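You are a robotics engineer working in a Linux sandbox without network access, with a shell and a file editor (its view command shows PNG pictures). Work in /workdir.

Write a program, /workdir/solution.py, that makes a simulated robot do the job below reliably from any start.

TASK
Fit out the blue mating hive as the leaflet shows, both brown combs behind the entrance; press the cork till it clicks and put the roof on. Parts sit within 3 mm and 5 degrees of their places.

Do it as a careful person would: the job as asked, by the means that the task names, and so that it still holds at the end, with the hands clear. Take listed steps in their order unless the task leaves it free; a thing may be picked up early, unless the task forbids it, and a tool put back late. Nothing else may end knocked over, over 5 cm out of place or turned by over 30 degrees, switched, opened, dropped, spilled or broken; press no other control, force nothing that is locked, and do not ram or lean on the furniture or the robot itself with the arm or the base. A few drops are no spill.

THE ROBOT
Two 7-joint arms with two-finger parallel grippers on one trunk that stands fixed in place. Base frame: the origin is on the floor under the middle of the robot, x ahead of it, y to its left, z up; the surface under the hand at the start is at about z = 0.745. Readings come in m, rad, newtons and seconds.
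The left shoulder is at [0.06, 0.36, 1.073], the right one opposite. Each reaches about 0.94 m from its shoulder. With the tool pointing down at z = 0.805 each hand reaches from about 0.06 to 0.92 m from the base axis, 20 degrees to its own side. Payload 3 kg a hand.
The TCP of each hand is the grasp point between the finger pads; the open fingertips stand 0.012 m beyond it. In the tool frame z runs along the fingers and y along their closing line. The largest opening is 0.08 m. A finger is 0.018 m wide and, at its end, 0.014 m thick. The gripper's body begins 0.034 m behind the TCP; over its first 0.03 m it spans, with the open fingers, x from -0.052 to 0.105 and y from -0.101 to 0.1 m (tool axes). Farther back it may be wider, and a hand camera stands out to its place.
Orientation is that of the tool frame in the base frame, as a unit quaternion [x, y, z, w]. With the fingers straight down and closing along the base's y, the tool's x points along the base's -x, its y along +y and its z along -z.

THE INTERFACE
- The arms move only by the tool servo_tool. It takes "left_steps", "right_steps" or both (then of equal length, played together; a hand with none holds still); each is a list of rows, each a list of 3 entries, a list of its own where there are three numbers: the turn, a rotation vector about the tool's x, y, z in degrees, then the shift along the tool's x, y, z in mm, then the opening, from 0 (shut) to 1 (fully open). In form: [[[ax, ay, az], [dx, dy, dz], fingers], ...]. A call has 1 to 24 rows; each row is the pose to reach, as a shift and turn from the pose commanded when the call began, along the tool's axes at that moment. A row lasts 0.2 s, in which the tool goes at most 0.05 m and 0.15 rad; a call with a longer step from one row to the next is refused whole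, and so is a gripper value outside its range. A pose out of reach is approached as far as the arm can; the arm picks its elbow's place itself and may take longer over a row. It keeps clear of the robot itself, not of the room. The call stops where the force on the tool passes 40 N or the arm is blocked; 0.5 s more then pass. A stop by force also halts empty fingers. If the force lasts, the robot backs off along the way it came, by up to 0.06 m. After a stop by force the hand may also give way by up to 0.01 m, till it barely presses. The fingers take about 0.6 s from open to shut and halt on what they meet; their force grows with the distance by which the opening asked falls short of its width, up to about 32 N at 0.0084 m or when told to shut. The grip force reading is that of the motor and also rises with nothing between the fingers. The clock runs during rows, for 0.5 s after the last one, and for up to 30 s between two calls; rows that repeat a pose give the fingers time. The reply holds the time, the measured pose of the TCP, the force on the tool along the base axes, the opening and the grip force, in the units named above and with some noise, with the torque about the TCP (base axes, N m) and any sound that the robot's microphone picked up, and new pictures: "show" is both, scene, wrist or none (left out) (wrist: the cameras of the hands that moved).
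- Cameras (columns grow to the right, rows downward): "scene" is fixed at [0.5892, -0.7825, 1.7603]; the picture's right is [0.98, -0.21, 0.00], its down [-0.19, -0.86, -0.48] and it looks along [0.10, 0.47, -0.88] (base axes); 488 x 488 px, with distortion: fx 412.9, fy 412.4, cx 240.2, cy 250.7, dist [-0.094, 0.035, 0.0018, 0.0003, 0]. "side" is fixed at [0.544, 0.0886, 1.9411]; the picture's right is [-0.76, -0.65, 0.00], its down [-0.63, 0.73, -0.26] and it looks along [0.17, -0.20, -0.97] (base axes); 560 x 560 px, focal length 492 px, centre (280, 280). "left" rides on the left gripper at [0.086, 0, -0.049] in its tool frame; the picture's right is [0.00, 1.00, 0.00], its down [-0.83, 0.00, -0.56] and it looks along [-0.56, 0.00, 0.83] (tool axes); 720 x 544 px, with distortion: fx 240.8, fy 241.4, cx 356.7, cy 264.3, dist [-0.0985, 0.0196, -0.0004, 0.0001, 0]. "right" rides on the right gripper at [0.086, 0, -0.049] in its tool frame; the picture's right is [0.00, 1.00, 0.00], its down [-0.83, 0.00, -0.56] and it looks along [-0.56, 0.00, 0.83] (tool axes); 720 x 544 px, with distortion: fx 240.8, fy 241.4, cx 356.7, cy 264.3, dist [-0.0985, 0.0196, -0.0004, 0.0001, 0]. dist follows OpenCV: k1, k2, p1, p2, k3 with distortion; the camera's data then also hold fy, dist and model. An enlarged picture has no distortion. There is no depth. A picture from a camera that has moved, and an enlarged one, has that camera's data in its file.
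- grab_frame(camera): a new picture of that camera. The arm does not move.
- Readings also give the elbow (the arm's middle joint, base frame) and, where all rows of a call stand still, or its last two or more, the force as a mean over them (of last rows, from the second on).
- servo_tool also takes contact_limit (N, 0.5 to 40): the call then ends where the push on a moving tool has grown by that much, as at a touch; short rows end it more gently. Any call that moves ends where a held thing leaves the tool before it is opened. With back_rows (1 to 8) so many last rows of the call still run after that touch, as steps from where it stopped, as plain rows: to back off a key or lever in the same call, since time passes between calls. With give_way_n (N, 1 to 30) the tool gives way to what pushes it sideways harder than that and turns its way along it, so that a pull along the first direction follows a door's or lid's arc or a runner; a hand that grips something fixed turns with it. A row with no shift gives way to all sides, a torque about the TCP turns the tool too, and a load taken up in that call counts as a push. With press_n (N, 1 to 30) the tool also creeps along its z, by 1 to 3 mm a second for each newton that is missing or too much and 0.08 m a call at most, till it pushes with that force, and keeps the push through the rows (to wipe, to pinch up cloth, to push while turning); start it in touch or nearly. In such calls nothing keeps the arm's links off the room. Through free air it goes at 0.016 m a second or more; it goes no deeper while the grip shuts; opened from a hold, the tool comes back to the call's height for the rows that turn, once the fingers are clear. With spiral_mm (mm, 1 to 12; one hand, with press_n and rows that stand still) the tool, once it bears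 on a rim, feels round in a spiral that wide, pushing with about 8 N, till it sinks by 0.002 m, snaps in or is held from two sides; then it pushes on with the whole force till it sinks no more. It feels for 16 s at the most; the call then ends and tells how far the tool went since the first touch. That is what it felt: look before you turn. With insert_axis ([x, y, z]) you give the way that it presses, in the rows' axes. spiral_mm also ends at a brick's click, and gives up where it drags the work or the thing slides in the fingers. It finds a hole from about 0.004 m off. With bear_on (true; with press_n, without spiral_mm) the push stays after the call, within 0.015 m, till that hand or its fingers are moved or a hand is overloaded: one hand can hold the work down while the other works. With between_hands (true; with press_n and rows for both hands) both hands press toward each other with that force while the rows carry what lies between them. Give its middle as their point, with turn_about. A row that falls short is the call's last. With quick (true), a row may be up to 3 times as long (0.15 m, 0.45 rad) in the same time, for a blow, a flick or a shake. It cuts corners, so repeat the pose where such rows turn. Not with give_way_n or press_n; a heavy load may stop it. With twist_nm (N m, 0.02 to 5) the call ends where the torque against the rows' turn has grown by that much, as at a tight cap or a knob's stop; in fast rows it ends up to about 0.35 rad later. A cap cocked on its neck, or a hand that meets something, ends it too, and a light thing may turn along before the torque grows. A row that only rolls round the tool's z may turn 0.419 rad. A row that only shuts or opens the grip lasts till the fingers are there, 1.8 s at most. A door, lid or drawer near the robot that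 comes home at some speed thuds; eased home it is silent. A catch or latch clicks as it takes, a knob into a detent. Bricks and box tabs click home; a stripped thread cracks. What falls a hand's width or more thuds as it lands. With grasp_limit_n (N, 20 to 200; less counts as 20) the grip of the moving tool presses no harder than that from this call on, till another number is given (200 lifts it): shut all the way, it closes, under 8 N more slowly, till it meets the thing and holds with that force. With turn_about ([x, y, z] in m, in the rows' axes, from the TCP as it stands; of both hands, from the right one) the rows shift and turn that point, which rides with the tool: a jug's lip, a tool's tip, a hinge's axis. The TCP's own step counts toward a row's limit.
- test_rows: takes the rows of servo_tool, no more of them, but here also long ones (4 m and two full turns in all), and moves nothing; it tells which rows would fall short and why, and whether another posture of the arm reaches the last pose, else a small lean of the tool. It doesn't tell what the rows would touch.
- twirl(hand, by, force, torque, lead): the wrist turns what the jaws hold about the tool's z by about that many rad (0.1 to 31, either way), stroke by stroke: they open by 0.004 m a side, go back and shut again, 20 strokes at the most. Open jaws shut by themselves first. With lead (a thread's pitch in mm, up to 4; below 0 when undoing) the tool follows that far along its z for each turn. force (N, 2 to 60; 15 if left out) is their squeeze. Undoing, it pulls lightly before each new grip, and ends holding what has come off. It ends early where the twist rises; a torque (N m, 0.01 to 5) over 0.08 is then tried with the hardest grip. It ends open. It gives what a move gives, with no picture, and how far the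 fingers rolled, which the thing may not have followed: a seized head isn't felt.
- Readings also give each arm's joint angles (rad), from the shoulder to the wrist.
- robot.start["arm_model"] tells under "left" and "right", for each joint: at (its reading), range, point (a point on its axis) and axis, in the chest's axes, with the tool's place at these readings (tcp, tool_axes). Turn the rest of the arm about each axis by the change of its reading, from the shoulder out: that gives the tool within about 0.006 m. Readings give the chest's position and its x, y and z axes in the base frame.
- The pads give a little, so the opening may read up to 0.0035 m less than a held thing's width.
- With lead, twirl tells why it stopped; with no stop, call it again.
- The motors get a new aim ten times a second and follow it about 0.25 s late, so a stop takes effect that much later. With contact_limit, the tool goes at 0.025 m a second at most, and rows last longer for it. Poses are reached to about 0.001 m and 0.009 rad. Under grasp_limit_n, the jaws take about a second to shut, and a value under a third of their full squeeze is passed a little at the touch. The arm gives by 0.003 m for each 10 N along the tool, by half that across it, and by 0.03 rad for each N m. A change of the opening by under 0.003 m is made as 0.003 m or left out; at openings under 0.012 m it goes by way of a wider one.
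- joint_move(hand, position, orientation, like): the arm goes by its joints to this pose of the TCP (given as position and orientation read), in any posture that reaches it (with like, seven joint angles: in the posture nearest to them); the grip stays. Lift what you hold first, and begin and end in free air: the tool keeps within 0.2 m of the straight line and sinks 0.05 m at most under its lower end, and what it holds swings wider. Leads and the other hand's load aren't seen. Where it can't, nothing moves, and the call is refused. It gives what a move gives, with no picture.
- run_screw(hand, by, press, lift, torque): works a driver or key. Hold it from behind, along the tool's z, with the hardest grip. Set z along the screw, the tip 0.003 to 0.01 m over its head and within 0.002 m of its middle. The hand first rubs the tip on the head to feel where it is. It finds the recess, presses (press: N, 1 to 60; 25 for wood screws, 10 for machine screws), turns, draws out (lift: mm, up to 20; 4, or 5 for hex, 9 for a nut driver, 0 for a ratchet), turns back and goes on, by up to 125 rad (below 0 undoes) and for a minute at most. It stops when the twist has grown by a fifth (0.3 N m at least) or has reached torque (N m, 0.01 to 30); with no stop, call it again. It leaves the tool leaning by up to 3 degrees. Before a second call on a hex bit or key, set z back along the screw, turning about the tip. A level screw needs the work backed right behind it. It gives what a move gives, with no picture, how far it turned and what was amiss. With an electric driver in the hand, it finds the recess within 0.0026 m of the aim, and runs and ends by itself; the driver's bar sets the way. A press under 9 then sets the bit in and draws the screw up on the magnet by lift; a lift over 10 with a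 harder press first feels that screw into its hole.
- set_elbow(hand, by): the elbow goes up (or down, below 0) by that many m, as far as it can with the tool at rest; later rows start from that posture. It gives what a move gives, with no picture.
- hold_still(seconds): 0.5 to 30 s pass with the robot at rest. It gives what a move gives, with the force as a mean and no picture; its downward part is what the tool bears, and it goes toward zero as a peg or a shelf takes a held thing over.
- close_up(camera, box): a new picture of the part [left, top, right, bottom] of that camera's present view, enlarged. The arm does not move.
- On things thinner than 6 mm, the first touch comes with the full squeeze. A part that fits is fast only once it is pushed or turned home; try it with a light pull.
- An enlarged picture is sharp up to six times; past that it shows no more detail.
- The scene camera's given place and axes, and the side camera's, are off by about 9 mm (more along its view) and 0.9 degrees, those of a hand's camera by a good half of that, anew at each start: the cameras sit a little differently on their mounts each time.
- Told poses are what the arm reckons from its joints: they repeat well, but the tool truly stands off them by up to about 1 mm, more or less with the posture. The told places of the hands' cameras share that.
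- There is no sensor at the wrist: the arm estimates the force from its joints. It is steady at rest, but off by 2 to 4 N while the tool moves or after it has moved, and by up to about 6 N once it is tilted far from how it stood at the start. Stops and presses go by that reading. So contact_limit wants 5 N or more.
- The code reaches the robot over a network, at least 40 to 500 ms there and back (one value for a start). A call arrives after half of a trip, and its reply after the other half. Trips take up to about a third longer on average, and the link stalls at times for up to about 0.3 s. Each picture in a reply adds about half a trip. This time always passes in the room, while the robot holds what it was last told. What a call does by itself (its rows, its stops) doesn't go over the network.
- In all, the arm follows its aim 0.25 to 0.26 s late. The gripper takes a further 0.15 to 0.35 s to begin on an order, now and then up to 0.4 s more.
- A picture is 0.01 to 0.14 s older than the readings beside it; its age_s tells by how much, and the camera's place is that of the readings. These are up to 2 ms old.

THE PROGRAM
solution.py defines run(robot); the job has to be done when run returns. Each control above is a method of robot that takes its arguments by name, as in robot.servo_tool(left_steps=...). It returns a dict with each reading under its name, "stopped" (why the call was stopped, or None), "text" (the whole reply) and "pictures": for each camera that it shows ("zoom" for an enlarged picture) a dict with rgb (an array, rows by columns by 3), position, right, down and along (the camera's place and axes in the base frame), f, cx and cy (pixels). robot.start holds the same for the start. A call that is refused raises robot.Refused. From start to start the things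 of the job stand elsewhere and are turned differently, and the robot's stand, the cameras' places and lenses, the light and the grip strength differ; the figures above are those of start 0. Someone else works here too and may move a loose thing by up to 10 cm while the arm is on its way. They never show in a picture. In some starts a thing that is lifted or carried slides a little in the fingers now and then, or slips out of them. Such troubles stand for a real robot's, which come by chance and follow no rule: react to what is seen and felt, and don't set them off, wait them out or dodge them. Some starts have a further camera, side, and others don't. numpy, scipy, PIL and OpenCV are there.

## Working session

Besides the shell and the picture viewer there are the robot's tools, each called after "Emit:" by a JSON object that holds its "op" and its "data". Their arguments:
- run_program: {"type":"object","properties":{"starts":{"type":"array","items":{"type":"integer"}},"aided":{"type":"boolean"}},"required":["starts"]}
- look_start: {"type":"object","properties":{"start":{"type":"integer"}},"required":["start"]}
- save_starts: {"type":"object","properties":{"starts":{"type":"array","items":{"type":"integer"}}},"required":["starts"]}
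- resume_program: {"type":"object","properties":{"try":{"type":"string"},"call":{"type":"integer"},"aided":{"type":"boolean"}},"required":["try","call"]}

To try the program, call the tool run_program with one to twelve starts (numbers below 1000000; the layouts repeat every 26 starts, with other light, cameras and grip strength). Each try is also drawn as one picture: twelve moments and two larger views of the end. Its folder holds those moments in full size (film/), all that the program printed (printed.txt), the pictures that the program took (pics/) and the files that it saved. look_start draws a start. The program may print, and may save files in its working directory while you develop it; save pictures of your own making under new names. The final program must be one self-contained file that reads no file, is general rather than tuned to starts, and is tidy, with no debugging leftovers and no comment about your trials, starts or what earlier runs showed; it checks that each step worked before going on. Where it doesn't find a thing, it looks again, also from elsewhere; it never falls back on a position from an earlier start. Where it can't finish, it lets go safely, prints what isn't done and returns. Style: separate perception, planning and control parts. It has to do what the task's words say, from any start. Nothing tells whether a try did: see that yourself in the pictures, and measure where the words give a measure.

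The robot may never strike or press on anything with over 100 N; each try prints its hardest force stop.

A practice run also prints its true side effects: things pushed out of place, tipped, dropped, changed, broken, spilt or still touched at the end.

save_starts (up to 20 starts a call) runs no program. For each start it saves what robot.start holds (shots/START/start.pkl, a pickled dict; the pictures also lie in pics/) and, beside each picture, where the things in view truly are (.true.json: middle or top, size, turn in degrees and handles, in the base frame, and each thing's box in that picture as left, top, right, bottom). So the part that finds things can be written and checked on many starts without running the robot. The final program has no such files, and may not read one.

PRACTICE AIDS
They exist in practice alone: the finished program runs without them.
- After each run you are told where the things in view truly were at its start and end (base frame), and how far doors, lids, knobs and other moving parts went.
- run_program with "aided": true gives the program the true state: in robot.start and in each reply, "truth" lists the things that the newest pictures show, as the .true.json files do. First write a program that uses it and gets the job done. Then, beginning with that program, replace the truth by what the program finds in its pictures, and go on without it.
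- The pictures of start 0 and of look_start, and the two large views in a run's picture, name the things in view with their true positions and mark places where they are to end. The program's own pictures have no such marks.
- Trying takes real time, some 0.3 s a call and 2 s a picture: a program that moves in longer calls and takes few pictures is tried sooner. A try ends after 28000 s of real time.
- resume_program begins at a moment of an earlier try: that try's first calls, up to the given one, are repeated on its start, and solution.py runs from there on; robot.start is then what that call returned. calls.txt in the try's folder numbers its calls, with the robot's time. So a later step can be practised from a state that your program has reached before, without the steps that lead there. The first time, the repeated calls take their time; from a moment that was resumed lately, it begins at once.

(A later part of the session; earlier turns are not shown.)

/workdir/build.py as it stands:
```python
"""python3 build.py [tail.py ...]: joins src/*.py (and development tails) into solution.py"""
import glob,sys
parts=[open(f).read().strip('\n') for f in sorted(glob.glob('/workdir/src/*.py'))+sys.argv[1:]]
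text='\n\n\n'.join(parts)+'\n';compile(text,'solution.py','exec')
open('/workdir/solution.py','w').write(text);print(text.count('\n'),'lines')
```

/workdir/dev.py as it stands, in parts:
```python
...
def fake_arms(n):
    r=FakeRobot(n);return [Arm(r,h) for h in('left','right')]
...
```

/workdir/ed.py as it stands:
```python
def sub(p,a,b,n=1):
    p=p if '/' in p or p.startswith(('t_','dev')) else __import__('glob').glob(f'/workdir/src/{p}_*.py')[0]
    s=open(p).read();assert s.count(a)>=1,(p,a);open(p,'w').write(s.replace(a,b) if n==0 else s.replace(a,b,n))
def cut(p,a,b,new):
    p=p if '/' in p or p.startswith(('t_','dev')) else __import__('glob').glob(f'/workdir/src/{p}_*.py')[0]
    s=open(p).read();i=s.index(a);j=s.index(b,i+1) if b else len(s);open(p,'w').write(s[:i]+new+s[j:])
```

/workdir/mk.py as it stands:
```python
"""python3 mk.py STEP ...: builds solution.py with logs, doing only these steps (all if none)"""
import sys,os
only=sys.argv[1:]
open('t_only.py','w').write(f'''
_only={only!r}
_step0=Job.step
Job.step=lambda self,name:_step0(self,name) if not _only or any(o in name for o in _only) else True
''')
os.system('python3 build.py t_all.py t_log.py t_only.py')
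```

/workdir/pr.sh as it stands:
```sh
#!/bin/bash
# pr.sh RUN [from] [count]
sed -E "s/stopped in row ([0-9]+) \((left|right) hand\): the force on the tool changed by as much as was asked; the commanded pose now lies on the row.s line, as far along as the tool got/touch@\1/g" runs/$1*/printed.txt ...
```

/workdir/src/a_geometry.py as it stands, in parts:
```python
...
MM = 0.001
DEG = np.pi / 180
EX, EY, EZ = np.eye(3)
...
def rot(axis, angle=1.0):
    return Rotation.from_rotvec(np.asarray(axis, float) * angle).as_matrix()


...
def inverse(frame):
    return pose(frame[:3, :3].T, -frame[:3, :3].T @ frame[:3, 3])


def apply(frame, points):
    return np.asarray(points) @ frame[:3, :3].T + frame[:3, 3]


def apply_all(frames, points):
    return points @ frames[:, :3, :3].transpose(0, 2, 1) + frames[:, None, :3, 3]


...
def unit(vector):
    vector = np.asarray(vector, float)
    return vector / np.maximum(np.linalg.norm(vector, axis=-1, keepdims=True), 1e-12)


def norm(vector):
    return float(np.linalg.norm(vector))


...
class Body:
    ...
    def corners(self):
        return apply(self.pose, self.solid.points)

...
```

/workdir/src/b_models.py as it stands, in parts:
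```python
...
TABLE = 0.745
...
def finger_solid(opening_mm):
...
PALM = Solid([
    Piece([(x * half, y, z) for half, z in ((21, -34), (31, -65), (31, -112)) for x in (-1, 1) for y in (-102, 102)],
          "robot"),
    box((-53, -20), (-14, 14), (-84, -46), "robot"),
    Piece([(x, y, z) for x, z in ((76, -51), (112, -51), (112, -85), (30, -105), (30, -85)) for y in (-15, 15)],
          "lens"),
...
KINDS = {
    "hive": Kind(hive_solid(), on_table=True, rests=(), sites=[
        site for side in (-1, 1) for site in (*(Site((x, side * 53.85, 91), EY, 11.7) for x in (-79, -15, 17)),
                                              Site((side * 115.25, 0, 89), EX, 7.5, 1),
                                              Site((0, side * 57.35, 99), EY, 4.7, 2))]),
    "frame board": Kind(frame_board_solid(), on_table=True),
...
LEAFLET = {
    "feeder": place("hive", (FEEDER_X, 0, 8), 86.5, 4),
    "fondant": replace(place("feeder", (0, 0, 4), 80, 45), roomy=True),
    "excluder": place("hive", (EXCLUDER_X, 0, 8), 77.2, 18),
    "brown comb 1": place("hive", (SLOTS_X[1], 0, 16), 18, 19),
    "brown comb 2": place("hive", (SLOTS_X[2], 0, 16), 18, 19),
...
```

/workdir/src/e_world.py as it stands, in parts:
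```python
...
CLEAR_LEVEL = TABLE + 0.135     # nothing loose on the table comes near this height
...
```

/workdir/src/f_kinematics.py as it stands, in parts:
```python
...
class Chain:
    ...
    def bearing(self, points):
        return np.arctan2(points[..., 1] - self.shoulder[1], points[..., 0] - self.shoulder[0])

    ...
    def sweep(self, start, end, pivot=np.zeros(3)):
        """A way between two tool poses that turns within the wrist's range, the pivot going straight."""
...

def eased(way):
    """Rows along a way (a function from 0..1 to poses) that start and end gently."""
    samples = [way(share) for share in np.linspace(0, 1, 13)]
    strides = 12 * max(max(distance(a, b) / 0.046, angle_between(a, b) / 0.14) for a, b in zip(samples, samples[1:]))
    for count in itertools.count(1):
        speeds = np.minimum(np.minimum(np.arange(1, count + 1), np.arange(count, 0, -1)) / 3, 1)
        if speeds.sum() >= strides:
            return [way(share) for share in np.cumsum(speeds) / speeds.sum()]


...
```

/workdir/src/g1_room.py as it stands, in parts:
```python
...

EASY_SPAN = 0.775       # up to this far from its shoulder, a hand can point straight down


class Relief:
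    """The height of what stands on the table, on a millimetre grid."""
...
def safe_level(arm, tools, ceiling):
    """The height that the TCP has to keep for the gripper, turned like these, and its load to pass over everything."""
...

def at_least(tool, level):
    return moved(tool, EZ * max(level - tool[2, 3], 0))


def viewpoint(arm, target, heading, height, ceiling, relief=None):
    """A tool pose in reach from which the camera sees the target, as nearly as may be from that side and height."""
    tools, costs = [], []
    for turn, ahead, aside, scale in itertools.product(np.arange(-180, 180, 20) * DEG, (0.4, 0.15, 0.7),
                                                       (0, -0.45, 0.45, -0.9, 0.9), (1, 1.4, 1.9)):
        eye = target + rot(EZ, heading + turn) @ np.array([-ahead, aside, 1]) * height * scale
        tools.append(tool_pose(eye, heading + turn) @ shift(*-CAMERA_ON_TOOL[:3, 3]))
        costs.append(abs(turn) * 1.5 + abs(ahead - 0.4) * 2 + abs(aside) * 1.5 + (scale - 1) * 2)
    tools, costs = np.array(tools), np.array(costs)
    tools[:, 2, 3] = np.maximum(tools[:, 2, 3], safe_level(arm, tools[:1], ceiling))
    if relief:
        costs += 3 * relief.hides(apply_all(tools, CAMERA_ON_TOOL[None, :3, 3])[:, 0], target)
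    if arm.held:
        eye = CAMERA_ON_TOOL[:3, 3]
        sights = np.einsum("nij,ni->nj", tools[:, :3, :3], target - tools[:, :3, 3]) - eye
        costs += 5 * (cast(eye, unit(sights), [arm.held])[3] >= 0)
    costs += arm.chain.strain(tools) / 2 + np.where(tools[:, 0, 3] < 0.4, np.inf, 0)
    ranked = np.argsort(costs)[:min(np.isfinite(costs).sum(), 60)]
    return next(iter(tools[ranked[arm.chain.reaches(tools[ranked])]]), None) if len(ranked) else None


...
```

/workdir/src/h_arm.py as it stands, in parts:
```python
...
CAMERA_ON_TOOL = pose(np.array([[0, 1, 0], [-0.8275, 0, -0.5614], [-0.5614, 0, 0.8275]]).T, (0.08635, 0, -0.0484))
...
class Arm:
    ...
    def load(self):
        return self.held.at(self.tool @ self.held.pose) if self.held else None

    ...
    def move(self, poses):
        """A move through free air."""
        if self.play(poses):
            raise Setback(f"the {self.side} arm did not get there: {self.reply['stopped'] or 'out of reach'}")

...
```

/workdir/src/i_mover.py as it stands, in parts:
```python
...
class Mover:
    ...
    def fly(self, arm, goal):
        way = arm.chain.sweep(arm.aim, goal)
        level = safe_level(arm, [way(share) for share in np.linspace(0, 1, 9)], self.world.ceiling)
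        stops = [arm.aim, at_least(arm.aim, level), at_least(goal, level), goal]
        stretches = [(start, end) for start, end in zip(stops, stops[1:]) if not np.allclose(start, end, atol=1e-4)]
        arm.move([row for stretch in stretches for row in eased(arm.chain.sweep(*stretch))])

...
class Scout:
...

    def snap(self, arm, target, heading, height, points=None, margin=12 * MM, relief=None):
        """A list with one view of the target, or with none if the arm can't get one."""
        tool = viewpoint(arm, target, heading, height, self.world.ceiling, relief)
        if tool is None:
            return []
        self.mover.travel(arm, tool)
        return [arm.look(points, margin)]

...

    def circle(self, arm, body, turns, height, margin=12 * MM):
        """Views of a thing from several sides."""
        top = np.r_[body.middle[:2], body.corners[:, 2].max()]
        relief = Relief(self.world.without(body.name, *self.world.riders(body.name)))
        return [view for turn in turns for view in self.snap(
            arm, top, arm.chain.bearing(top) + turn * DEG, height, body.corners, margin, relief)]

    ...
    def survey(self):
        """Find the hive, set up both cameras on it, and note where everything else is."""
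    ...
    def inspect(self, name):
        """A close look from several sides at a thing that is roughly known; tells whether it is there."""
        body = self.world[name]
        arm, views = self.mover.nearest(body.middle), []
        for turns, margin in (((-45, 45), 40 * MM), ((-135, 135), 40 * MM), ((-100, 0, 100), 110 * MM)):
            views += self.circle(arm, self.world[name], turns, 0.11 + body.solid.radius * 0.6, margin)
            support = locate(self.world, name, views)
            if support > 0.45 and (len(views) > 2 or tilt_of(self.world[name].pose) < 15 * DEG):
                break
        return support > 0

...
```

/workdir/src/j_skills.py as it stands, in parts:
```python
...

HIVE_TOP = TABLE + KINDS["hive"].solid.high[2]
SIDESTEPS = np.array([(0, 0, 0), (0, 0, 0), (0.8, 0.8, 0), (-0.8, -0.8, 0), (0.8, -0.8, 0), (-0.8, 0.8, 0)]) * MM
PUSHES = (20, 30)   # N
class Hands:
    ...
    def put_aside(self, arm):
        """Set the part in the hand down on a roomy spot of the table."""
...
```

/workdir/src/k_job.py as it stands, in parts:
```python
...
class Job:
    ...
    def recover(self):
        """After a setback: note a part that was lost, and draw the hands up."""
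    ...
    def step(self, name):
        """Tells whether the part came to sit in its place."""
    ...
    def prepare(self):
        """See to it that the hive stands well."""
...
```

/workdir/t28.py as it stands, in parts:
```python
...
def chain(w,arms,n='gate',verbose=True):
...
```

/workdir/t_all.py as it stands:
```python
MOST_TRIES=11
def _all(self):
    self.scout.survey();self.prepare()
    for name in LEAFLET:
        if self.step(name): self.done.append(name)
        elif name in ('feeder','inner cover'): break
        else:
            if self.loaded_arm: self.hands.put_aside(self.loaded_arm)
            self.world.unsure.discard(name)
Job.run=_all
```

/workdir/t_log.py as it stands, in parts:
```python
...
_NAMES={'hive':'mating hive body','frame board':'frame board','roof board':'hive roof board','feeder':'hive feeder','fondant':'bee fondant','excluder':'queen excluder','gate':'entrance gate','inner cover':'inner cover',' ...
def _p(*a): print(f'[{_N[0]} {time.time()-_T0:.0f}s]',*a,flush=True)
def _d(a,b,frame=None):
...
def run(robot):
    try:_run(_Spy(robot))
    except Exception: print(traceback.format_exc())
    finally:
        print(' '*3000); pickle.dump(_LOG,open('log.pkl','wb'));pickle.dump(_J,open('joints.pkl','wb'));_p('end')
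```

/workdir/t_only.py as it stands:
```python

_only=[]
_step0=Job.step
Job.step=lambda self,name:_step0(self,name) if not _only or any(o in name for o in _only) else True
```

```bash
cd /workdir && ./pr.sh 035_start26 1 2000 200 | awk -F'[][ ]' '$2>=33 && $2<=76'; ls runs/035_start26/*.jpg | head -24; cat t30.py tools_mont.py
```

```text
[33 550s] locate feeder 0.60  [ 664. -650.  770.] yaw -82  true[ 1.4  0.7 -0.2] tilt 90/90
[33 570s] from_table -> r c=11.9 w=3 tcp=[-4, 45, 81] lean=45 hd=97 to None lean=45 hd=90
[35 594s] follow feeder True 0.67/178 [ 0.7 -0.1  1. ] [ 0.  -0.1  0.1]  true[1.2 1.7 0.4] tilt 90/90
[37 601s] follow feeder True 0.71/178 [-0.7  0.3 -0.2] [ 0.1  0.2 -0.3]  true[ 1.4  1.5 -0.2] tilt 90/90
[46 628s] locate feeder 0.62  [ 670. -666.  770.] yaw 103  true[ 1.1  0.7 -0. ] tilt 90/90
[51 651s] locate feeder 0.49  [ 670. -666.  770.] yaw -77  true[ 1.2  0.8 -0.3] tilt 90/90
[51 668s] from_table -> r c=13.8 w=3 tcp=[-6, 45, 83] lean=45 hd=103 to None lean=45 hd=90
[53 691s] follow feeder True 0.64/179 [0.8 0.1 1. ] [ 0.1 -0.2  0.2]  true[0.9 1.8 0.4] tilt 90/90
[55 698s] follow feeder True 0.70/178 [-0.3 -0.3 -0.4] [ 0.   0.2 -0.3]  true[0.7 1.4 0.3] tilt 90/90
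[64 725s] locate feeder 0.57  [ 677. -680.  770.] yaw 109  true[ 0.8 -0.2  0.1] tilt 90/90
[69 748s] locate feeder 0.61  [ 677. -680.  770.] yaw 109  true[ 1.  -0.3 -0.1] tilt 90/90
[69 748s] from_table -> NONE
[69 753s] drag feeder
[69 753s] draw_out c=4.6 w=4 lean=30 hd=93
[71 766s] follow feeder True 0.68/338 [ 0.2 -0.4 -0.1] [-0.3  0.2  0.5]  true[ 1.1 -0.1  0.2] tilt 90/90
[73 771s] follow feeder True 0.73/373 [0.2 0.6 0. ] [ 0.  -0.6  0.2]  true[ 0.6 -0.3 -0.1] tilt 90/90
[75 778s] grip -> width 2.1 F [0.4 1.1 1.3]
[76 786s] put_aside feeder
runs/035_start26/o026_lfeeder.jpg
runs/035_start26/o028_lfeeder.jpg
runs/035_start26/o030_lfeeder.jpg
runs/035_start26/o033_lfeeder.jpg
runs/035_start26/o035_ffeeder.jpg
runs/035_start26/o037_ffeeder.jpg
runs/035_start26/o044_lfeeder.jpg
runs/035_start26/o046_lfeeder.jpg
runs/035_start26/o048_lfeeder.jpg
runs/035_start26/o051_lfeeder.jpg
runs/035_start26/o053_ffeeder.jpg
runs/035_start26/o055_ffeeder.jpg
runs/035_start26/o062_lfeeder.jpg
runs/035_start26/o064_lfeeder.jpg
runs/035_start26/o066_lfeeder.jpg
runs/035_start26/o069_lfeeder.jpg
runs/035_start26/o071_ffeeder.jpg
runs/035_start26/o073_ffeeder.jpg
runs/035_start26/o083_lfeeder.jpg
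runs/035_start26/o086_lfeeder.jpg
runs/035_start26/o088_ffeeder.jpg
runs/035_start26/o090_ffeeder.jpg
runs/035_start26/o096_lfeeder.jpg
runs/035_start26/o098_lfeeder.jpg
from dev import *
ims=[];lab=[]
for a in sys.argv[1:]:
    run,*ns=a.split(',');V,ms=runlog(run)
    for n in ns:
        lo,hi=(int(x) for x in (n.split('-')*2)[:2])
        for k in V:
            if lo<=k<=hi: ims.append(V[k].rgb);lab.append(f'{run[-7:]} {k} {V[k].side}')
mont(ims,'v/m.png',int(os.environ.get('C',4)),int(os.environ.get('W',420)),lab);print(lab)
import sys
from PIL import Image, ImageDraw
def mont(paths,out,cols=3,size=None,labels=None):
    ims=[Image.open(p).convert('RGB') if isinstance(p,str) else Image.fromarray(p) for p in paths]
    if size: ims=[i.resize((size,int(i.height*size/i.width)),Image.LANCZOS) for i in ims]
    w=max(i.width for i in ims);h=max(i.height for i in ims)
    rows=(len(ims)+cols-1)//cols
    M=Image.new('RGB',(w*cols,h*rows))
    d=ImageDraw.Draw(M)
    for k,i in enumerate(ims):
        M.paste(i,((k%cols)*w,(k//cols)*h))
        lab=labels[k] if labels else (paths[k][-40:] if isinstance(paths[k],str) else str(k))
        d.text(((k%cols)*w+3,(k//cols)*h+3),lab,fill=(255,255,0))
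    M.save(out)
if __name__=='__main__':
    mont(sys.argv[4:],sys.argv[1],int(sys.argv[2]),int(sys.argv[3]) or None)
```

```bash
cd /workdir && d=runs/035_start26; python3 tools_mont.py v/m.png 3 420 $d/o030_lfeeder.jpg $d/o033_lfeeder.jpg $d/o037_ffeeder.jpg $d/o044_lfeeder.jpg $d/o055_ffeeder.jpg $d/o073_ffeeder.jpg; python3 - <<'E'
import pickle,numpy as np
J=pickle.load(open('runs/035_start26/joints.pkl','rb'))
for n,c,t,a in J:
    if 36<=n<=43 or 54<=n<=60: print(n,c,round(t,1),np.round(a[1][0],4),np.round(a[1][1],3),round(a[1][4],4))
E
```

```text
36 servo_tool 149.4 [ 0.6115 -0.5972  0.7953] [ 0.694 -0.61   0.287  0.252] 0.0132
38 servo_tool 153.0 [ 0.6144 -0.6183  0.775 ] [ 0.695 -0.609  0.287  0.252] 0.0132
39 servo_tool 154.6 [ 0.6144 -0.6182  0.7749] [ 0.692 -0.612  0.286  0.253] 0.0
40 servo_tool 156.1 [ 0.6144 -0.6182  0.775 ] [ 0.692 -0.612  0.286  0.253] 0.013
41 servo_tool 158.8 [ 0.6118 -0.597   0.8922] [ 0.692 -0.612  0.286  0.253] 0.013
42 servo_tool 164.7 [ 0.673  -0.6732  0.9012] [ 0.56   0.829 -0.004  0.004] 0.013
43 servo_tool 166.0 [ 0.6736 -0.6739  0.8969] [ 0.579  0.816 -0.001  0.001] 0.013
54 servo_tool 217.6 [ 0.6115 -0.6159  0.7981] [ 0.725 -0.573  0.3    0.237] 0.013
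56 servo_tool 221.3 [ 0.6171 -0.638   0.7763] [ 0.725 -0.573  0.299  0.237] 0.013
57 servo_tool 222.9 [ 0.6172 -0.638   0.7759] [ 0.725 -0.572  0.298  0.241] 0.0
58 servo_tool 224.4 [ 0.6172 -0.638   0.7759] [ 0.725 -0.572  0.298  0.241] 0.013
59 servo_tool 227.2 [ 0.6119 -0.617   0.8932] [ 0.725 -0.572  0.298  0.241] 0.013
60 servo_tool 233.0 [ 0.6755 -0.6867  0.9014] [ 0.53   0.848 -0.01   0.01 ] 0.013
```

View /workdir/v/m.png

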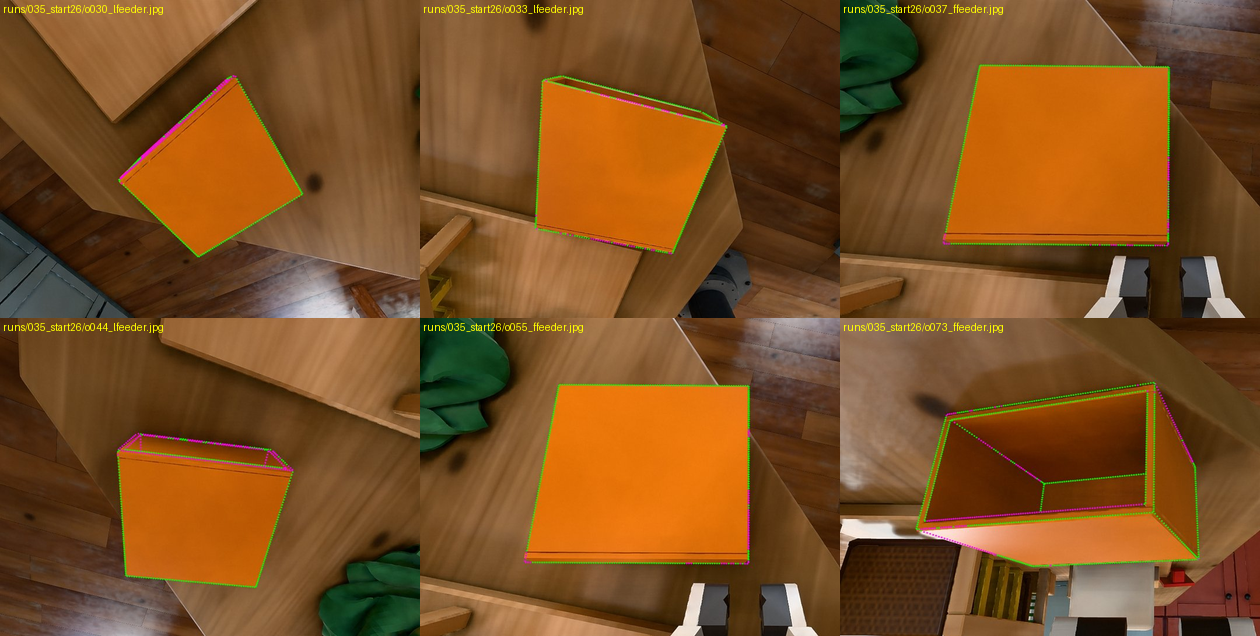

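```bash
cd /workdir && cat runs/03[235]*/printed.txt | grep -E '^\[[0-9]+ [0-9]+s\] load' | python3 -c "
import sys,re,numpy as np
R=[]
for l in sys.stdin:
    m=re.search(r'load (.*?) ([0-9.]+)/([0-9]+) \[(.*?)\] \[(.*?)\]',l)
    d,r=[np.array(x.split(),float) for x in m.group(4,5)]
    R.append((max(abs(d).max(),abs(r).max()),m.group(1),m.group(2),d,r))
R.sort(key=lambda x:-x[0]);print(len(R))
for r in R[:22]: print(r[1:])
"; grep -n "CLEAR_LEVEL\|ceiling" src/*.py | cut -c1-150
```

```text
292
('gate', '0.61', array([-2.7,  0.3, -8.7]), array([-0.2, -9.9, -0.4]))
('fondant', '0.52', array([-0.7, -0.1,  8.1]), array([-0.1, -2.2,  0.9]))
('brown comb 1', '0.62', array([-0.3,  0.3,  6.9]), array([-0.2,  0.2, -0.4]))
('excluder', '0.82', array([-1. , -0.1,  6.3]), array([-0.1, -0.7, -0.4]))
('yellow frame 3', '0.52', array([3.2, 0.4, 5.9]), array([-0.3,  1.3, -0.1]))
('cell holder', '0.65', array([2.3, 0.6, 2. ]), array([-0.3,  5.1,  0.1]))
('brown comb 2', '0.59', array([ 2.6, -0.1, -4.6]), array([0. , 4.1, 0.1]))
('cell holder', '0.68', array([2.7, 0.4, 0. ]), array([-0.4,  4.6,  0.1]))
('cell holder', '0.65', array([ 2.3, -0.1,  0.3]), array([0.2, 4.5, 0. ]))
('cell holder', '0.63', array([3. , 0.1, 0.3]), array([-0.4,  4.5,  0.1]))
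('cell holder', '0.72', array([ 2.4, -0.1,  0.5]), array([-0.1,  4.5,  0.1]))
('cell holder', '0.72', array([-1.3, -0.8,  4.3]), array([ 0.7, -0.6,  0.6]))
('excluder', '0.71', array([-1.9, -0.1,  4.1]), array([ 0.4, -0.5, -0.3]))
('cell holder', '0.64', array([ 3.2,  0.2, -0.9]), array([ 0. ,  4.1, -0.1]))
('gate', '0.44', array([-1. , -0.3, -2.5]), array([ 0.5, -3.7, -0. ]))
('cell holder', '0.72', array([1. , 0.5, 1.3]), array([-0.4,  3.5,  0.1]))
('yellow frame 2', '0.47', array([1.7, 0.2, 3.5]), array([-0.3,  0.3, -0.2]))
('yellow frame 1', '0.63', array([3.4, 0.4, 2.5]), array([-0.4,  0.9, -0.3]))
('brown comb 1', '0.69', array([-3.3,  0.1,  1.4]), array([ 0.2, -1.4, -0.1]))
('fondant', '0.73', array([-1.7, -0.6,  3.2]), array([ 0.3,  2.6, -0.1]))
('yellow frame 2', '0.46', array([1.5, 0.1, 3.2]), array([-0.1, -0.2, -0. ]))
('yellow frame 1', '0.61', array([ 3.2,  0.2, -1.3]), array([-0.1,  0.8, -0.1]))
src/e_world.py:5:CLEAR_LEVEL = TABLE + 0.135     # nothing loose on the table comes near this height
src/e_world.py:75:    def ceiling(self):
src/e_world.py:77:        return max([CLEAR_LEVEL, *(body.corners[:, 2].max() + 15 * MM for body in self.bodies.values())])
src/g1_room.py:109:def safe_level(arm, tools, ceiling):
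src/g1_room.py:115:    return ceiling + float((tools[:, 2, 3] - apply_all(tools, np.vstack(points))[..., 2].min(1)).max())
src/g1_room.py:122:def viewpoint(arm, target, heading, height, ceiling, relief=None):
src/g1_room.py:131:    tools[:, 2, 3] = np.maximum(tools[:, 2, 3], safe_level(arm, tools[:1], ceiling))
src/g1_room.py:149:def watching_pose(arm, target, facing, ceiling):
src/g1_room.py:156:        tools.append(at_least(tool, safe_level(arm, [tool], ceiling + 50 * MM)))
src/g2_grasps.py:6:CARRY_LEVEL = CLEAR_LEVEL + 0.08
src/g3_pushes.py:19:    high[:, 2, 3] = CLEAR_LEVEL + 0.05
src/i_mover.py:22:        return at_least(tool, safe_level(arm, [tool], self.world.ceiling))
src/i_mover.py:31:        level = safe_level(arm, [way(share) for share in np.linspace(0, 1, 9)], self.world.ceiling)
src/i_mover.py:39:            arm.play(line(arm.aim, at_least(arm.aim, self.world.ceiling + max(swing + 0.06, 0.18))))
src/i_mover.py:77:        tool = viewpoint(arm, target, heading, height, self.world.ceiling, relief)
src/i_mover.py:176:            tool = watching_pose(other, load.middle, arm.tool[:3, 1], self.world.ceiling)
```

```bash
cd /workdir && python3 - <<'E'
from ed import *
sub('e','CLEAR_LEVEL = TABLE + 0.135     # nothing loose on the table comes near this height\n','HIVE_TOP = TABLE + KINDS["hive"].solid.high[2]\n')
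sub('j','HIVE_TOP = TABLE + KINDS["hive"].solid.high[2]\n','')
sub('e','''        return max([CLEAR_LEVEL, *(body.corners[:, 2].max() + 15 * MM for body in self.bodies.values())])''','''        return max([HIVE_TOP, *(body.corners[:, 2].max() for body in self.bodies.values())])''')
cut('g1','def safe_level(','def at_least(','''def safe_level(arm, tools, ceiling):
    """The height that the TCP has to keep for the gripper, turned like these, and its load to pass over everything."""
    tools, fingers = np.array(tools), finger_solid(round(max(arm.width, arm.opening) / MM))
    parts = [(PALM, HAND_ROOM), (fingers, HAND_ROOM)]
    hanging = [(solid.points, room) for solid, room in parts] + ([(arm.held.corners, LOAD_ROOM)] if arm.held else [])
    return ceiling + max(room + float((tools[:, 2, 3] - apply_all(tools, points)[..., 2].min(1)).max())
                         for points, room in hanging)


''')
cut('g1','def safe_level(','def at_least(','''def safe_level(arm, tools, ceiling):
    """The height that the TCP has to keep for the gripper, turned like these, and its load to pass over everything."""
    def reach_down(points):
        return float((np.array(tools)[:, 2, 3] - apply_all(np.array(tools), points)[..., 2].min(1)).max())
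    hand = reach_down(np.vstack([PALM.points, finger_solid(round(max(arm.width, arm.opening) / MM)).points]))
    return ceiling + max(hand + HAND_ROOM, reach_down(arm.held.corners) + LOAD_ROOM if arm.held else 0)


''')
sub('g1','''EASY_SPAN = 0.775       # up to this far from its shoulder, a hand can point straight down
''','''EASY_SPAN = 0.775       # up to this far from its shoulder, a hand can point straight down
HAND_ROOM = 35 * MM     # between a travelling hand and the highest thing
LOAD_ROOM = 18 * MM     # a part is carried low, so that it has not far to fall
''')
sub('g2','CARRY_LEVEL = CLEAR_LEVEL + 0.08','CARRY_LEVEL = HIVE_TOP + 0.105')
sub('g3','high[:, 2, 3] = CLEAR_LEVEL + 0.05','high[:, 2, 3] = HIVE_TOP + 0.085')
sub('i','self.world.ceiling + max(swing + 0.06, 0.18)','self.world.ceiling + max(swing + 0.09, 0.21)')
sub('i','''        arm.move([row for stretch in stretches for row in eased(arm.chain.sweep(*stretch))])''','''        arm.move([row for stretch in stretches for row in eased(arm.chain.sweep(*stretch), 0.6 if arm.held else 1)])''')
sub('f','def eased(way):','def eased(way, pace=1.0):')
sub('f','if speeds.sum() >= strides:','if speeds.sum() * pace >= strides:')
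# oblique views
sub('g1','def viewpoint(arm, target, heading, height, ceiling, relief=None):','def viewpoint(arm, target, heading, height, ceiling, relief=None, slant=0.4):')
sub('g1','''    for turn, ahead, aside, scale in itertools.product(np.arange(-180, 180, 20) * DEG, (0.4, 0.15, 0.7),
                                                       (0, -0.45, 0.45, -0.9, 0.9), (1, 1.4, 1.9)):
        eye = target + rot(EZ, heading + turn) @ np.array([-ahead, aside, 1]) * height * scale''','''    for turn, ahead, aside, scale in itertools.product(np.arange(-180, 180, 20) * DEG, (0, -0.25, 0.3),
                                                       (0, -0.45, 0.45, -0.9, 0.9), (1, 1.4, 1.9)):
        eye = target + rot(EZ, heading + turn) @ np.array([-slant - ahead, aside, 1]) * height * scale''')
sub('g1','abs(ahead - 0.4) * 2','abs(ahead) * 2')
sub('i','''    def snap(self, arm, target, heading, height, points=None, margin=12 * MM, relief=None):
        """A list with one view of the target, or with none if the arm can't get one."""
        tool = viewpoint(arm, target, heading, height, self.world.ceiling, relief)
''','''    def snap(self, arm, target, heading, height, points=None, margin=12 * MM, **wishes):
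        """A list with one view of the target, or with none if the arm can't get one."""
        tool = viewpoint(arm, target, heading, height, self.world.ceiling, **wishes)
''')
sub('i','def circle(self, arm, body, turns, height, margin=12 * MM):','def circle(self, arm, body, turns, height, margin=12 * MM, slant=0.4):')
sub('i','height, body.corners, margin, relief)]','height, body.corners, margin, relief=relief, slant=slant)]')
sub('i','''        for turns, margin in (((-45, 45), 40 * MM), ((-135, 135), 40 * MM), ((-100, 0, 100), 110 * MM)):
            views += self.circle(arm, self.world[name], turns, 0.11 + body.solid.radius * 0.6, margin)''','''        for turns, margin, slant in (((-45, 45), 40, 0.4), ((-120, 0, 120), 40, 0.95), ((-90, 90, 170), 110, 0.4)):
            views += self.circle(arm, self.world[name], turns, 0.11 + body.solid.radius * 0.6, margin * MM, slant)''')
E
grep -n "CLEAR_LEVEL" src/*.py t_*.py; python3 mk.py; awk 'length>120{print FILENAME": "FNR": "length}' src/*.py; cat > t44.py <<'E'
from dev import *
for st in (0,2):
    arms=fake_arms(st);a=arms[1]
    for tg in ((.664,-.65,.795),(.6,-.35,.765),(.8,-.2,.76),(.95,-.19,.76)):
        tg=np.array(tg)
        for turn in (-120,0,120):
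            T=viewpoint(a,tg,a.chain.bearing(tg)+turn*DEG,.15,HIVE_TOP,slant=.95)
            if T is None: print(tg,turn,None);continue
            C=T@CAMERA_ON_TOOL;d=tg-C[:3,3];l=apply(inverse(C),tg)
            print(tg,turn,'az',round((np.arctan2(d[1],d[0])-a.chain.bearing(tg))/DEG),'off vertical',round(np.arccos(-unit(d)[2])/DEG),'dist',norm(d).round(2),'px',(l[:2]/l[2]).round(2),T[:3,3].round(2))
    break
E
python3 t44.py
```

```text
t_survey.py:3:    arms={s:Arm(robot,s) for s in('left','right')};relief=Relief([],CLEAR_LEVEL);log=[]
3077 linesTraceback (most recent call last):
  File "/workdir/t44.py", line 10, in <module>
    print(tg,turn,'az',round((np.arctan2(d[1],d[0])-a.chain.bearing(tg))/DEG),'off vertical',round(np.arccos(-unit(d)[2])/DEG),'dist',norm(d).round(2),'px',(l[:2]/l[2]).round(2),T[:3,3].round(2))
                                                                                                                                      ^^^^^^^^^^^^^
AttributeError: 'float' object has no attribute 'round'
```

```bash
cd /workdir && sed -i 's/norm(d).round(2)/round(norm(d),2)/' t44.py && python3 t44.py; cat > t_all.py <<'E'
MOST_TRIES=12
def _all(self):
    self.scout.survey();self.prepare()
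    for name in LEAFLET:
        if self.step(name): self.done.append(name)
        elif name in ('feeder','inner cover'): break
        else:
            try:
                if self.loaded_arm: self.hands.put_aside(self.loaded_arm)
            except Setback as s: print(s);self.recover()
            self.world.unsure.discard(name)
Job.run=_all
E
python3 - <<'E'
from ed import *
sub('t_log.py',"print(' '*3000); ","print(' '*3000+'|'.join(m for m in _MSG)[-400:]); ")
sub('t_log.py',"def _p(*a): print(","_MSG=[];_print=print\ndef print(*a,**k):\n    _print(*a,**k)\n    if not str(a[0]).startswith(('[',' ')):_MSG.append(str(a[0])[:70])\ndef _p(*a): print(")
E
python3 mk.py
```

```text
[ 0.664 -0.65   0.795] -120 az -100 off vertical 44 dist 0.21 px [0.   0.17] [ 0.7 -0.6  0.9]
[ 0.664 -0.65   0.795] 0 az 0 off vertical 44 dist 0.21 px [0.   0.17] [ 0.61 -0.63  0.9 ]
[ 0.664 -0.65   0.795] 120 az 120 off vertical 44 dist 0.21 px [0.   0.17] [ 0.67 -0.71  0.9 ]
[ 0.6   -0.35   0.765] -120 az -80 off vertical 39 dist 0.23 px [-0.    0.09] [ 0.59 -0.29  0.89]
[ 0.6   -0.35   0.765] 0 az 0 off vertical 39 dist 0.23 px [0.   0.09] [ 0.54 -0.35  0.89]
[ 0.6   -0.35   0.765] 120 az 120 off vertical 39 dist 0.23 px [0.   0.09] [ 0.63 -0.4   0.89]
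[ 0.8  -0.2   0.76] -120 az -80 off vertical 38 dist 0.23 px [0.   0.07] [ 0.78 -0.15  0.89]
[ 0.8  -0.2   0.76] 0 az 0 off vertical 38 dist 0.23 px [0.   0.07] [ 0.75 -0.21  0.89]
[ 0.8  -0.2   0.76] 120 az 95 off vertical 41 dist 0.24 px [-0.29  0.07] [ 0.79 -0.29  0.89]
[ 0.95 -0.19  0.76] -120 az -37 off vertical 47 dist 0.27 px [0.59 0.07] [ 0.8  -0.19  0.89]
[ 0.95 -0.19  0.76] 0 az 0 off vertical 51 dist 0.34 px [0.   0.31] [ 0.78 -0.22  0.92]
[ 0.95 -0.19  0.76] 120 az 57 off vertical 47 dist 0.27 px [-0.59  0.07] [ 0.84 -0.29  0.89]
3083 lines
```

Emit:
{"op": "run_program", "data": {"starts": [13,14,15,16,17,18,19,20,21,22,23,24], "aided": false}}

```text
start 13: the program ran to its end; ended at 1224 s after 531 calls; force stops 0; side effects: none; picture: runs/036_start13/film.png
truly, at the start (base frame, m): mating hive body middle [0.761, -0.135, 0.795], turned 142.0 degrees; yellow foundation frame middle [0.845, -0.426, 0.804], turned -90.0 degrees; brown comb frame middle [0.845, -0.555, 0.804], turned -90.0 degrees; brown comb frame middle [0.845, -0.383, 0.804], turned -90.0 degrees; yellow foundation frame middle [0.845, -0.469, 0.804], turned -90.0 degrees; yellow foundation frame middle [0.845, -0.512, 0.804], turned -90.0 degrees; queen excluder middle [0.845, -0.33, 0.799], turned -90.0 degrees; hive feeder middle [0.68, -0.543, 0.799], turned 82.0 degrees; bee fondant middle [0.708, -0.465, 0.79], turned -90.0 degrees; entrance gate middle [0.638, -0.304, 0.75], turned -6.0 degrees; inner cover middle [0.702, 0.141, 0.767], turned -84.0 degrees; queen cell holder middle [0.735, -0.39, 0.784], turned -90.0 degrees; hive roof middle [0.939, 0.175, 0.786], turned -174.0 degrees; feed hole cork middle [0.735, -0.335, 0.794], turned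 -90.0 degrees
truly, at the end (base frame, m): mating hive body middle [0.72, -0.109, 0.795], turned -174.0 degrees; yellow foundation frame middle [0.816, -0.111, 0.799], turned 6.0 degrees; brown comb frame middle [0.752, -0.119, 0.799], turned 6.0 degrees; brown comb frame middle [0.784, -0.114, 0.799], turned 6.0 degrees; yellow foundation frame middle [0.72, -0.121, 0.799], turned 7.0 degrees; yellow foundation frame middle [0.689, -0.125, 0.799], turned 7.0 degrees; queen excluder middle [0.67, -0.127, 0.795], turned 6.0 degrees; hive feeder middle [0.638, -0.13, 0.795], turned -173.0 degrees; bee fondant middle [0.637, -0.13, 0.79], turned 9.0 degrees; entrance gate middle [0.76, -0.045, 0.779], turned -173.0 degrees; inner cover middle [0.721, -0.12, 0.849], turned -174.0 degrees; queen cell holder middle [0.769, -0.115, 0.837], turned -75.0 degrees; hive roof middle [0.721, -0.12, 0.862], turned -174.0 degrees; feed hole cork middle [0.637, -0.129, 0.847], turned -105.0 degrees; frame board middle [0.779, -0.445, 0.79], turned -90.0 degrees
                                                                                                                                                                                                                                                                                                                                                                                                                                                                                                                                                                                                                                                                                                                                                                                                                                                                                                                                                                                                                                                                                                                                                                                                                                                                                                                                                                                   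                                                                                                                                                                                                                                                                                                                                                                                                                                                                                                                                                                                                                                                                                                                                                                                                                                                                                                                                                                                                                                                                                                                                                                         The hive is fitted out.
[531 2537s] end

start 14: the program ran to its end; ended at 11933 s after 3858 calls; force stops 0; side effects: none; picture: runs/036_start14/film.png
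truly, at the start (base frame, m): mating hive body middle [0.708, -0.188, 0.795], turned 85.0 degrees; yellow foundation frame middle [0.801, -0.495, 0.804], turned -92.0 degrees; brown comb frame middle [0.796, -0.624, 0.804], turned -92.0 degrees; brown comb frame middle [0.803, -0.452, 0.804], turned -92.0 degrees; yellow foundation frame middle [0.8, -0.538, 0.804], turned -92.0 degrees; yellow foundation frame middle [0.798, -0.581, 0.804], turned -92.0 degrees; queen excluder middle [0.805, -0.399, 0.799], turned -92.0 degrees; hive feeder middle [0.66, -0.609, 0.799], turned -92.0 degrees; bee fondant middle [0.663, -0.529, 0.79], turned -92.0 degrees; entrance gate middle [0.567, -0.413, 0.75], turned 0.0 degrees; inner cover middle [0.66, 0.129, 0.767], turned 53.0 degrees; queen cell holder middle [0.714, -0.498, 0.766], turned 13.0 degrees; hive roof middle [0.944, 0.182, 0.784], turned -95.0 degrees; feed hole cork middle [0.695, -0.4, 0.794], turned -92.0 degrees; hive roof board middle [0.785, 0.215, 0.751], turned -87.0 degrees; frame board middle [0.736, -0.512, 0.79], turned -92.0 degrees
truly, at the end (base frame, m): mating hive body middle [0.707, -0.188, 0.795], turned 85.0 degrees; yellow foundation frame middle [0.687, -0.282, 0.799], turned -95.0 degrees; brown comb frame middle [0.691, -0.218, 0.799], turned -95.0 degrees; brown comb frame middle [0.69, -0.25, 0.799], turned -95.0 degrees; yellow foundation frame middle [0.695, -0.186, 0.799], turned -95.0 degrees; yellow foundation frame middle [0.697, -0.154, 0.799], turned -95.0 degrees; queen excluder middle [0.699, -0.136, 0.795], turned -95.0 degrees; hive feeder middle [0.701, -0.102, 0.795], turned -95.0 degrees; bee fondant middle [0.701, -0.103, 0.79], turned -95.0 degrees; entrance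 gate middle [0.762, -0.24, 0.779], turned 85.0 degrees; inner cover middle [0.696, -0.187, 0.849], turned 85.0 degrees; queen cell holder middle [0.779, 0.007, 0.754], turned -64.0 degrees; hive roof middle [0.944, 0.181, 0.784], turned -95.0 degrees; feed hole cork middle [0.695, -0.4, 0.794], turned -92.0 degrees; frame board middle [0.736, -0.512, 0.79], turned -92.0 degrees
                                                                                                                                                                                                                                                                                                                                                                                                                                                                                                                                                                                                                                                                                                                                                                                                                                                                                                                                                                                                                                                                                                                                                                                                                                                                                                                                                                                                                                                                                                                                                                                                                                                                                                                                                                                                                                                                                                                                                                                                                                                                                                  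                                                               : the hive was not found|roof: the hive was not found|roof: the hive was not found|roof: the hive was not found|roof: the hive was not found|roof: the hive was not found|roof: the hive was not found|roof: the right arm did not get there: out of reach|roof: the hive was not found|roof: the hive was not found|roof: the hive was not found|roof: the hive was not found|Not done: cell holder, cork, roof
[3858 17611s] end

start 15: the program ran to its end; ended at 12499 s after 4081 calls; force stops 0; side effects: none; picture: runs/036_start15/film.png
truly, at the start (base frame, m): mating hive body middle [0.667, -0.189, 0.795], turned 58.0 degrees; yellow foundation frame middle [0.798, -0.51, 0.804], turned -91.0 degrees; brown comb frame middle [0.797, -0.639, 0.804], turned -91.0 degrees; brown comb frame middle [0.799, -0.467, 0.804], turned -91.0 degrees; yellow foundation frame middle [0.798, -0.553, 0.804], turned -91.0 degrees; yellow foundation frame middle [0.797, -0.596, 0.804], turned -91.0 degrees; queen excluder middle [0.799, -0.414, 0.799], turned -91.0 degrees; hive feeder middle [0.679, -0.684, 0.796], turned -132.0 degrees; bee fondant middle [0.661, -0.548, 0.79], turned -91.0 degrees; entrance gate middle [0.567, -0.489, 0.75], turned -95.0 degrees; inner cover middle [0.7, 0.126, 0.767], turned -79.0 degrees; queen cell holder middle [0.688, -0.473, 0.784], turned -91.0 degrees; hive roof middle [0.894, 0.119, 0.787], turned 114.0 degrees; feed hole cork middle [0.689, -0.418, 0.794], turned -91.0 degrees; hive roof board middle [0.779, 0.142, 0.751], turned -79.0 degrees
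truly, at the end (base frame, m): mating hive body middle [0.666, -0.188, 0.795], turned 58.0 degrees; yellow foundation frame middle [0.606, -0.263, 0.799], turned -122.0 degrees; brown comb frame middle [0.638, -0.207, 0.799], turned 58.0 degrees; brown comb frame middle [0.622, -0.235, 0.799], turned 58.0 degrees; yellow foundation frame middle [0.656, -0.181, 0.799], turned 58.0 degrees; yellow foundation frame middle [0.673, -0.154, 0.799], turned 58.0 degrees; queen excluder middle [0.683, -0.138, 0.795], turned 58.0 degrees; hive feeder middle [0.701, -0.111, 0.795], turned 59.0 degrees; bee fondant middle [0.699, -0.11, 0.79], turned 56.0 degrees; entrance gate middle [0.691, -0.259, 0.779], turned 58.0 degrees; inner cover middle [0.655, -0.182, 0.849], turned 58.0 degrees; queen cell holder middle [0.774, -0.29, 0.754], turned -13.0 degrees; hive roof middle [0.894, 0.119, 0.787], turned 114.0 degrees; feed hole cork middle [0.689, -0.418, 0.794], turned -91.0 degrees; frame board middle [0.733, -0.529, 0.79], turned -91.0 degrees
                                                                                                                                                                                                                                                                                                                                                                                                                                                                                                                                                                                                                                                                                                                                                                                                                                                                                                                                                                                                                                                                                                                                                                                                                                                                                                                                                                                              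                                                                                                                                                                                                                                                                                                                                                                                                                                                                                                                                                                                                                                                                                                                                                                   hive was not found|roof: the hive was not found|roof: the hive was not found|roof: the hive was not found|roof: the hive was not found|roof: the hive was not found|roof: the hive was not found|roof: the hive was not found|roof: the hive was not found|roof: the hive was not found|roof: the hive was not found|roof: the hive was not found|roof: the hive was not found|Not done: cell holder, cork, roof
[4081 18074s] end

start 16: the program ran to its end; ended at 1009 s after 447 calls; force stops 0; side effects: none; picture: runs/036_start16/film.png
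truly, at the start (base frame, m): mating hive body middle [0.726, -0.1, 0.795], turned -87.0 degrees; yellow foundation frame middle [0.793, -0.411, 0.804], turned -84.0 degrees; brown comb frame middle [0.806, -0.539, 0.804], turned -84.0 degrees; brown comb frame middle [0.789, -0.368, 0.804], turned -84.0 degrees; yellow foundation frame middle [0.797, -0.454, 0.804], turned -84.0 degrees; yellow foundation frame middle [0.801, -0.496, 0.804], turned -84.0 degrees; queen excluder middle [0.784, -0.316, 0.799], turned -84.0 degrees; hive feeder middle [0.649, -0.53, 0.799], turned 51.0 degrees; bee fondant middle [0.633, -0.438, 0.79], turned -94.0 degrees; entrance gate middle [0.588, -0.308, 0.754], turned -63.0 degrees; inner cover middle [0.665, 0.194, 0.767], turned 53.0 degrees; queen cell holder middle [0.68, -0.385, 0.784], turned -84.0 degrees; hive roof middle [0.859, 0.228, 0.788], turned -95.0 degrees; feed hole cork middle [0.675, -0.331, 0.794], turned -84.0 degrees; hive roof board middle [0.79, 0.235, 0.751], turned -95.0 degrees
truly, at the end (base frame, m): mating hive body middle [0.726, -0.1, 0.795], turned -87.0 degrees; yellow foundation frame middle [0.741, -0.132, 0.799], turned -88.0 degrees; brown comb frame middle [0.736, -0.036, 0.799], turned -87.0 degrees; brown comb frame middle [0.738, -0.068, 0.799], turned -88.0 degrees; yellow foundation frame middle [0.734, -0.004, 0.799], turned -87.0 degrees; yellow foundation frame middle [0.739, -0.1, 0.799], turned -87.0 degrees; queen excluder middle [0.742, -0.15, 0.795], turned -87.0 degrees; hive feeder middle [0.743, -0.183, 0.795], turned 92.0 degrees; bee fondant middle [0.742, -0.183, 0.79], turned -92.0 degrees; entrance gate middle [0.665, -0.056, 0.779], turned -87.0 degrees;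 inner cover middle [0.738, -0.1, 0.849], turned -87.0 degrees; queen cell holder middle [0.736, -0.053, 0.837], turned -53.0 degrees; hive roof middle [0.739, -0.099, 0.862], turned -87.0 degrees; feed hole cork middle [0.742, -0.184, 0.847], turned -68.0 degrees; frame board middle [0.73, -0.436, 0.79], turned -84.0 degrees
                                                                                                                                                                                                                                                                                                                                                                                                                                                                                                                                                                                                                                                                                                                                                                                                                                                                                                                                                                                                                                                                                                                                                                                                                                                                                                                                                                                                                                                                                                                                                                                                                                                                                                                                                                                                                                                                                                                                                                                                                                                                                                                                                        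                                                                                                                                                                                                                                                                                                                                                   cell holder: the cell holder is not where it was|The hive is fitted out.
[447 2229s] end

start 17: the program ran to its end; ended at 720 s after 361 calls; force stops 0; side effects: none; picture: runs/036_start17/film.png
truly, at the start (base frame, m): mating hive body middle [0.822, -0.181, 0.795], turned 4.0 degrees; yellow foundation frame middle [0.845, -0.426, 0.804], turned -90.0 degrees; brown comb frame middle [0.845, -0.555, 0.804], turned -90.0 degrees; brown comb frame middle [0.845, -0.383, 0.804], turned -90.0 degrees; yellow foundation frame middle [0.845, -0.469, 0.804], turned -90.0 degrees; yellow foundation frame middle [0.845, -0.512, 0.804], turned -90.0 degrees; queen excluder middle [0.845, -0.33, 0.799], turned -90.0 degrees; hive feeder middle [0.712, -0.554, 0.799], turned 33.0 degrees; bee fondant middle [0.673, -0.439, 0.79], turned 23.0 degrees; entrance gate middle [0.658, -0.302, 0.757], turned 41.0 degrees; inner cover middle [0.689, 0.133, 0.764], turned -86.0 degrees; queen cell holder middle [0.757, -0.458, 0.78], turned -44.0 degrees; hive roof middle [0.924, 0.24, 0.788], turned 9.0 degrees; feed hole cork middle [0.735, -0.335, 0.794], turned -90.0 degrees; hive roof board middle [0.85, 0.27, 0.751], turned -90.0 degrees; frame board middle [0.78, -0.445, 0.79], turned -90.0 degrees
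truly, at the end (base frame, m): mating hive body middle [0.753, -0.148, 0.795], turned -16.0 degrees; yellow foundation frame middle [0.757, -0.136, 0.799], turned -16.0 degrees; brown comb frame middle [0.696, -0.118, 0.799], turned 164.0 degrees; brown comb frame middle [0.727, -0.127, 0.799], turned -16.0 degrees; yellow foundation frame middle [0.788, -0.145, 0.799], turned -16.0 degrees; yellow foundation frame middle [0.665, -0.11, 0.799], turned -16.0 degrees; queen excluder middle [0.806, -0.151, 0.795], turned -16.0 degrees; hive feeder middle [0.838, -0.161, 0.795], turned 165.0 degrees; bee fondant middle [0.838, -0.16, 0.79], turned -16.0 degrees; entrance gate middle [0.692, -0.192, 0.779], turned -16.0 degrees; inner cover middle [0.757, -0.138, 0.849], turned -16.0 degrees; queen cell holder middle [0.712, -0.125, 0.838], turned 0.0 degrees; hive roof middle [0.757, -0.137, 0.862], turned -16.0 degrees; feed hole cork middle [0.838, -0.162, 0.847], turned -103.0 degrees; frame board middle [0.78, -0.445, 0.79], turned -90.0 degrees
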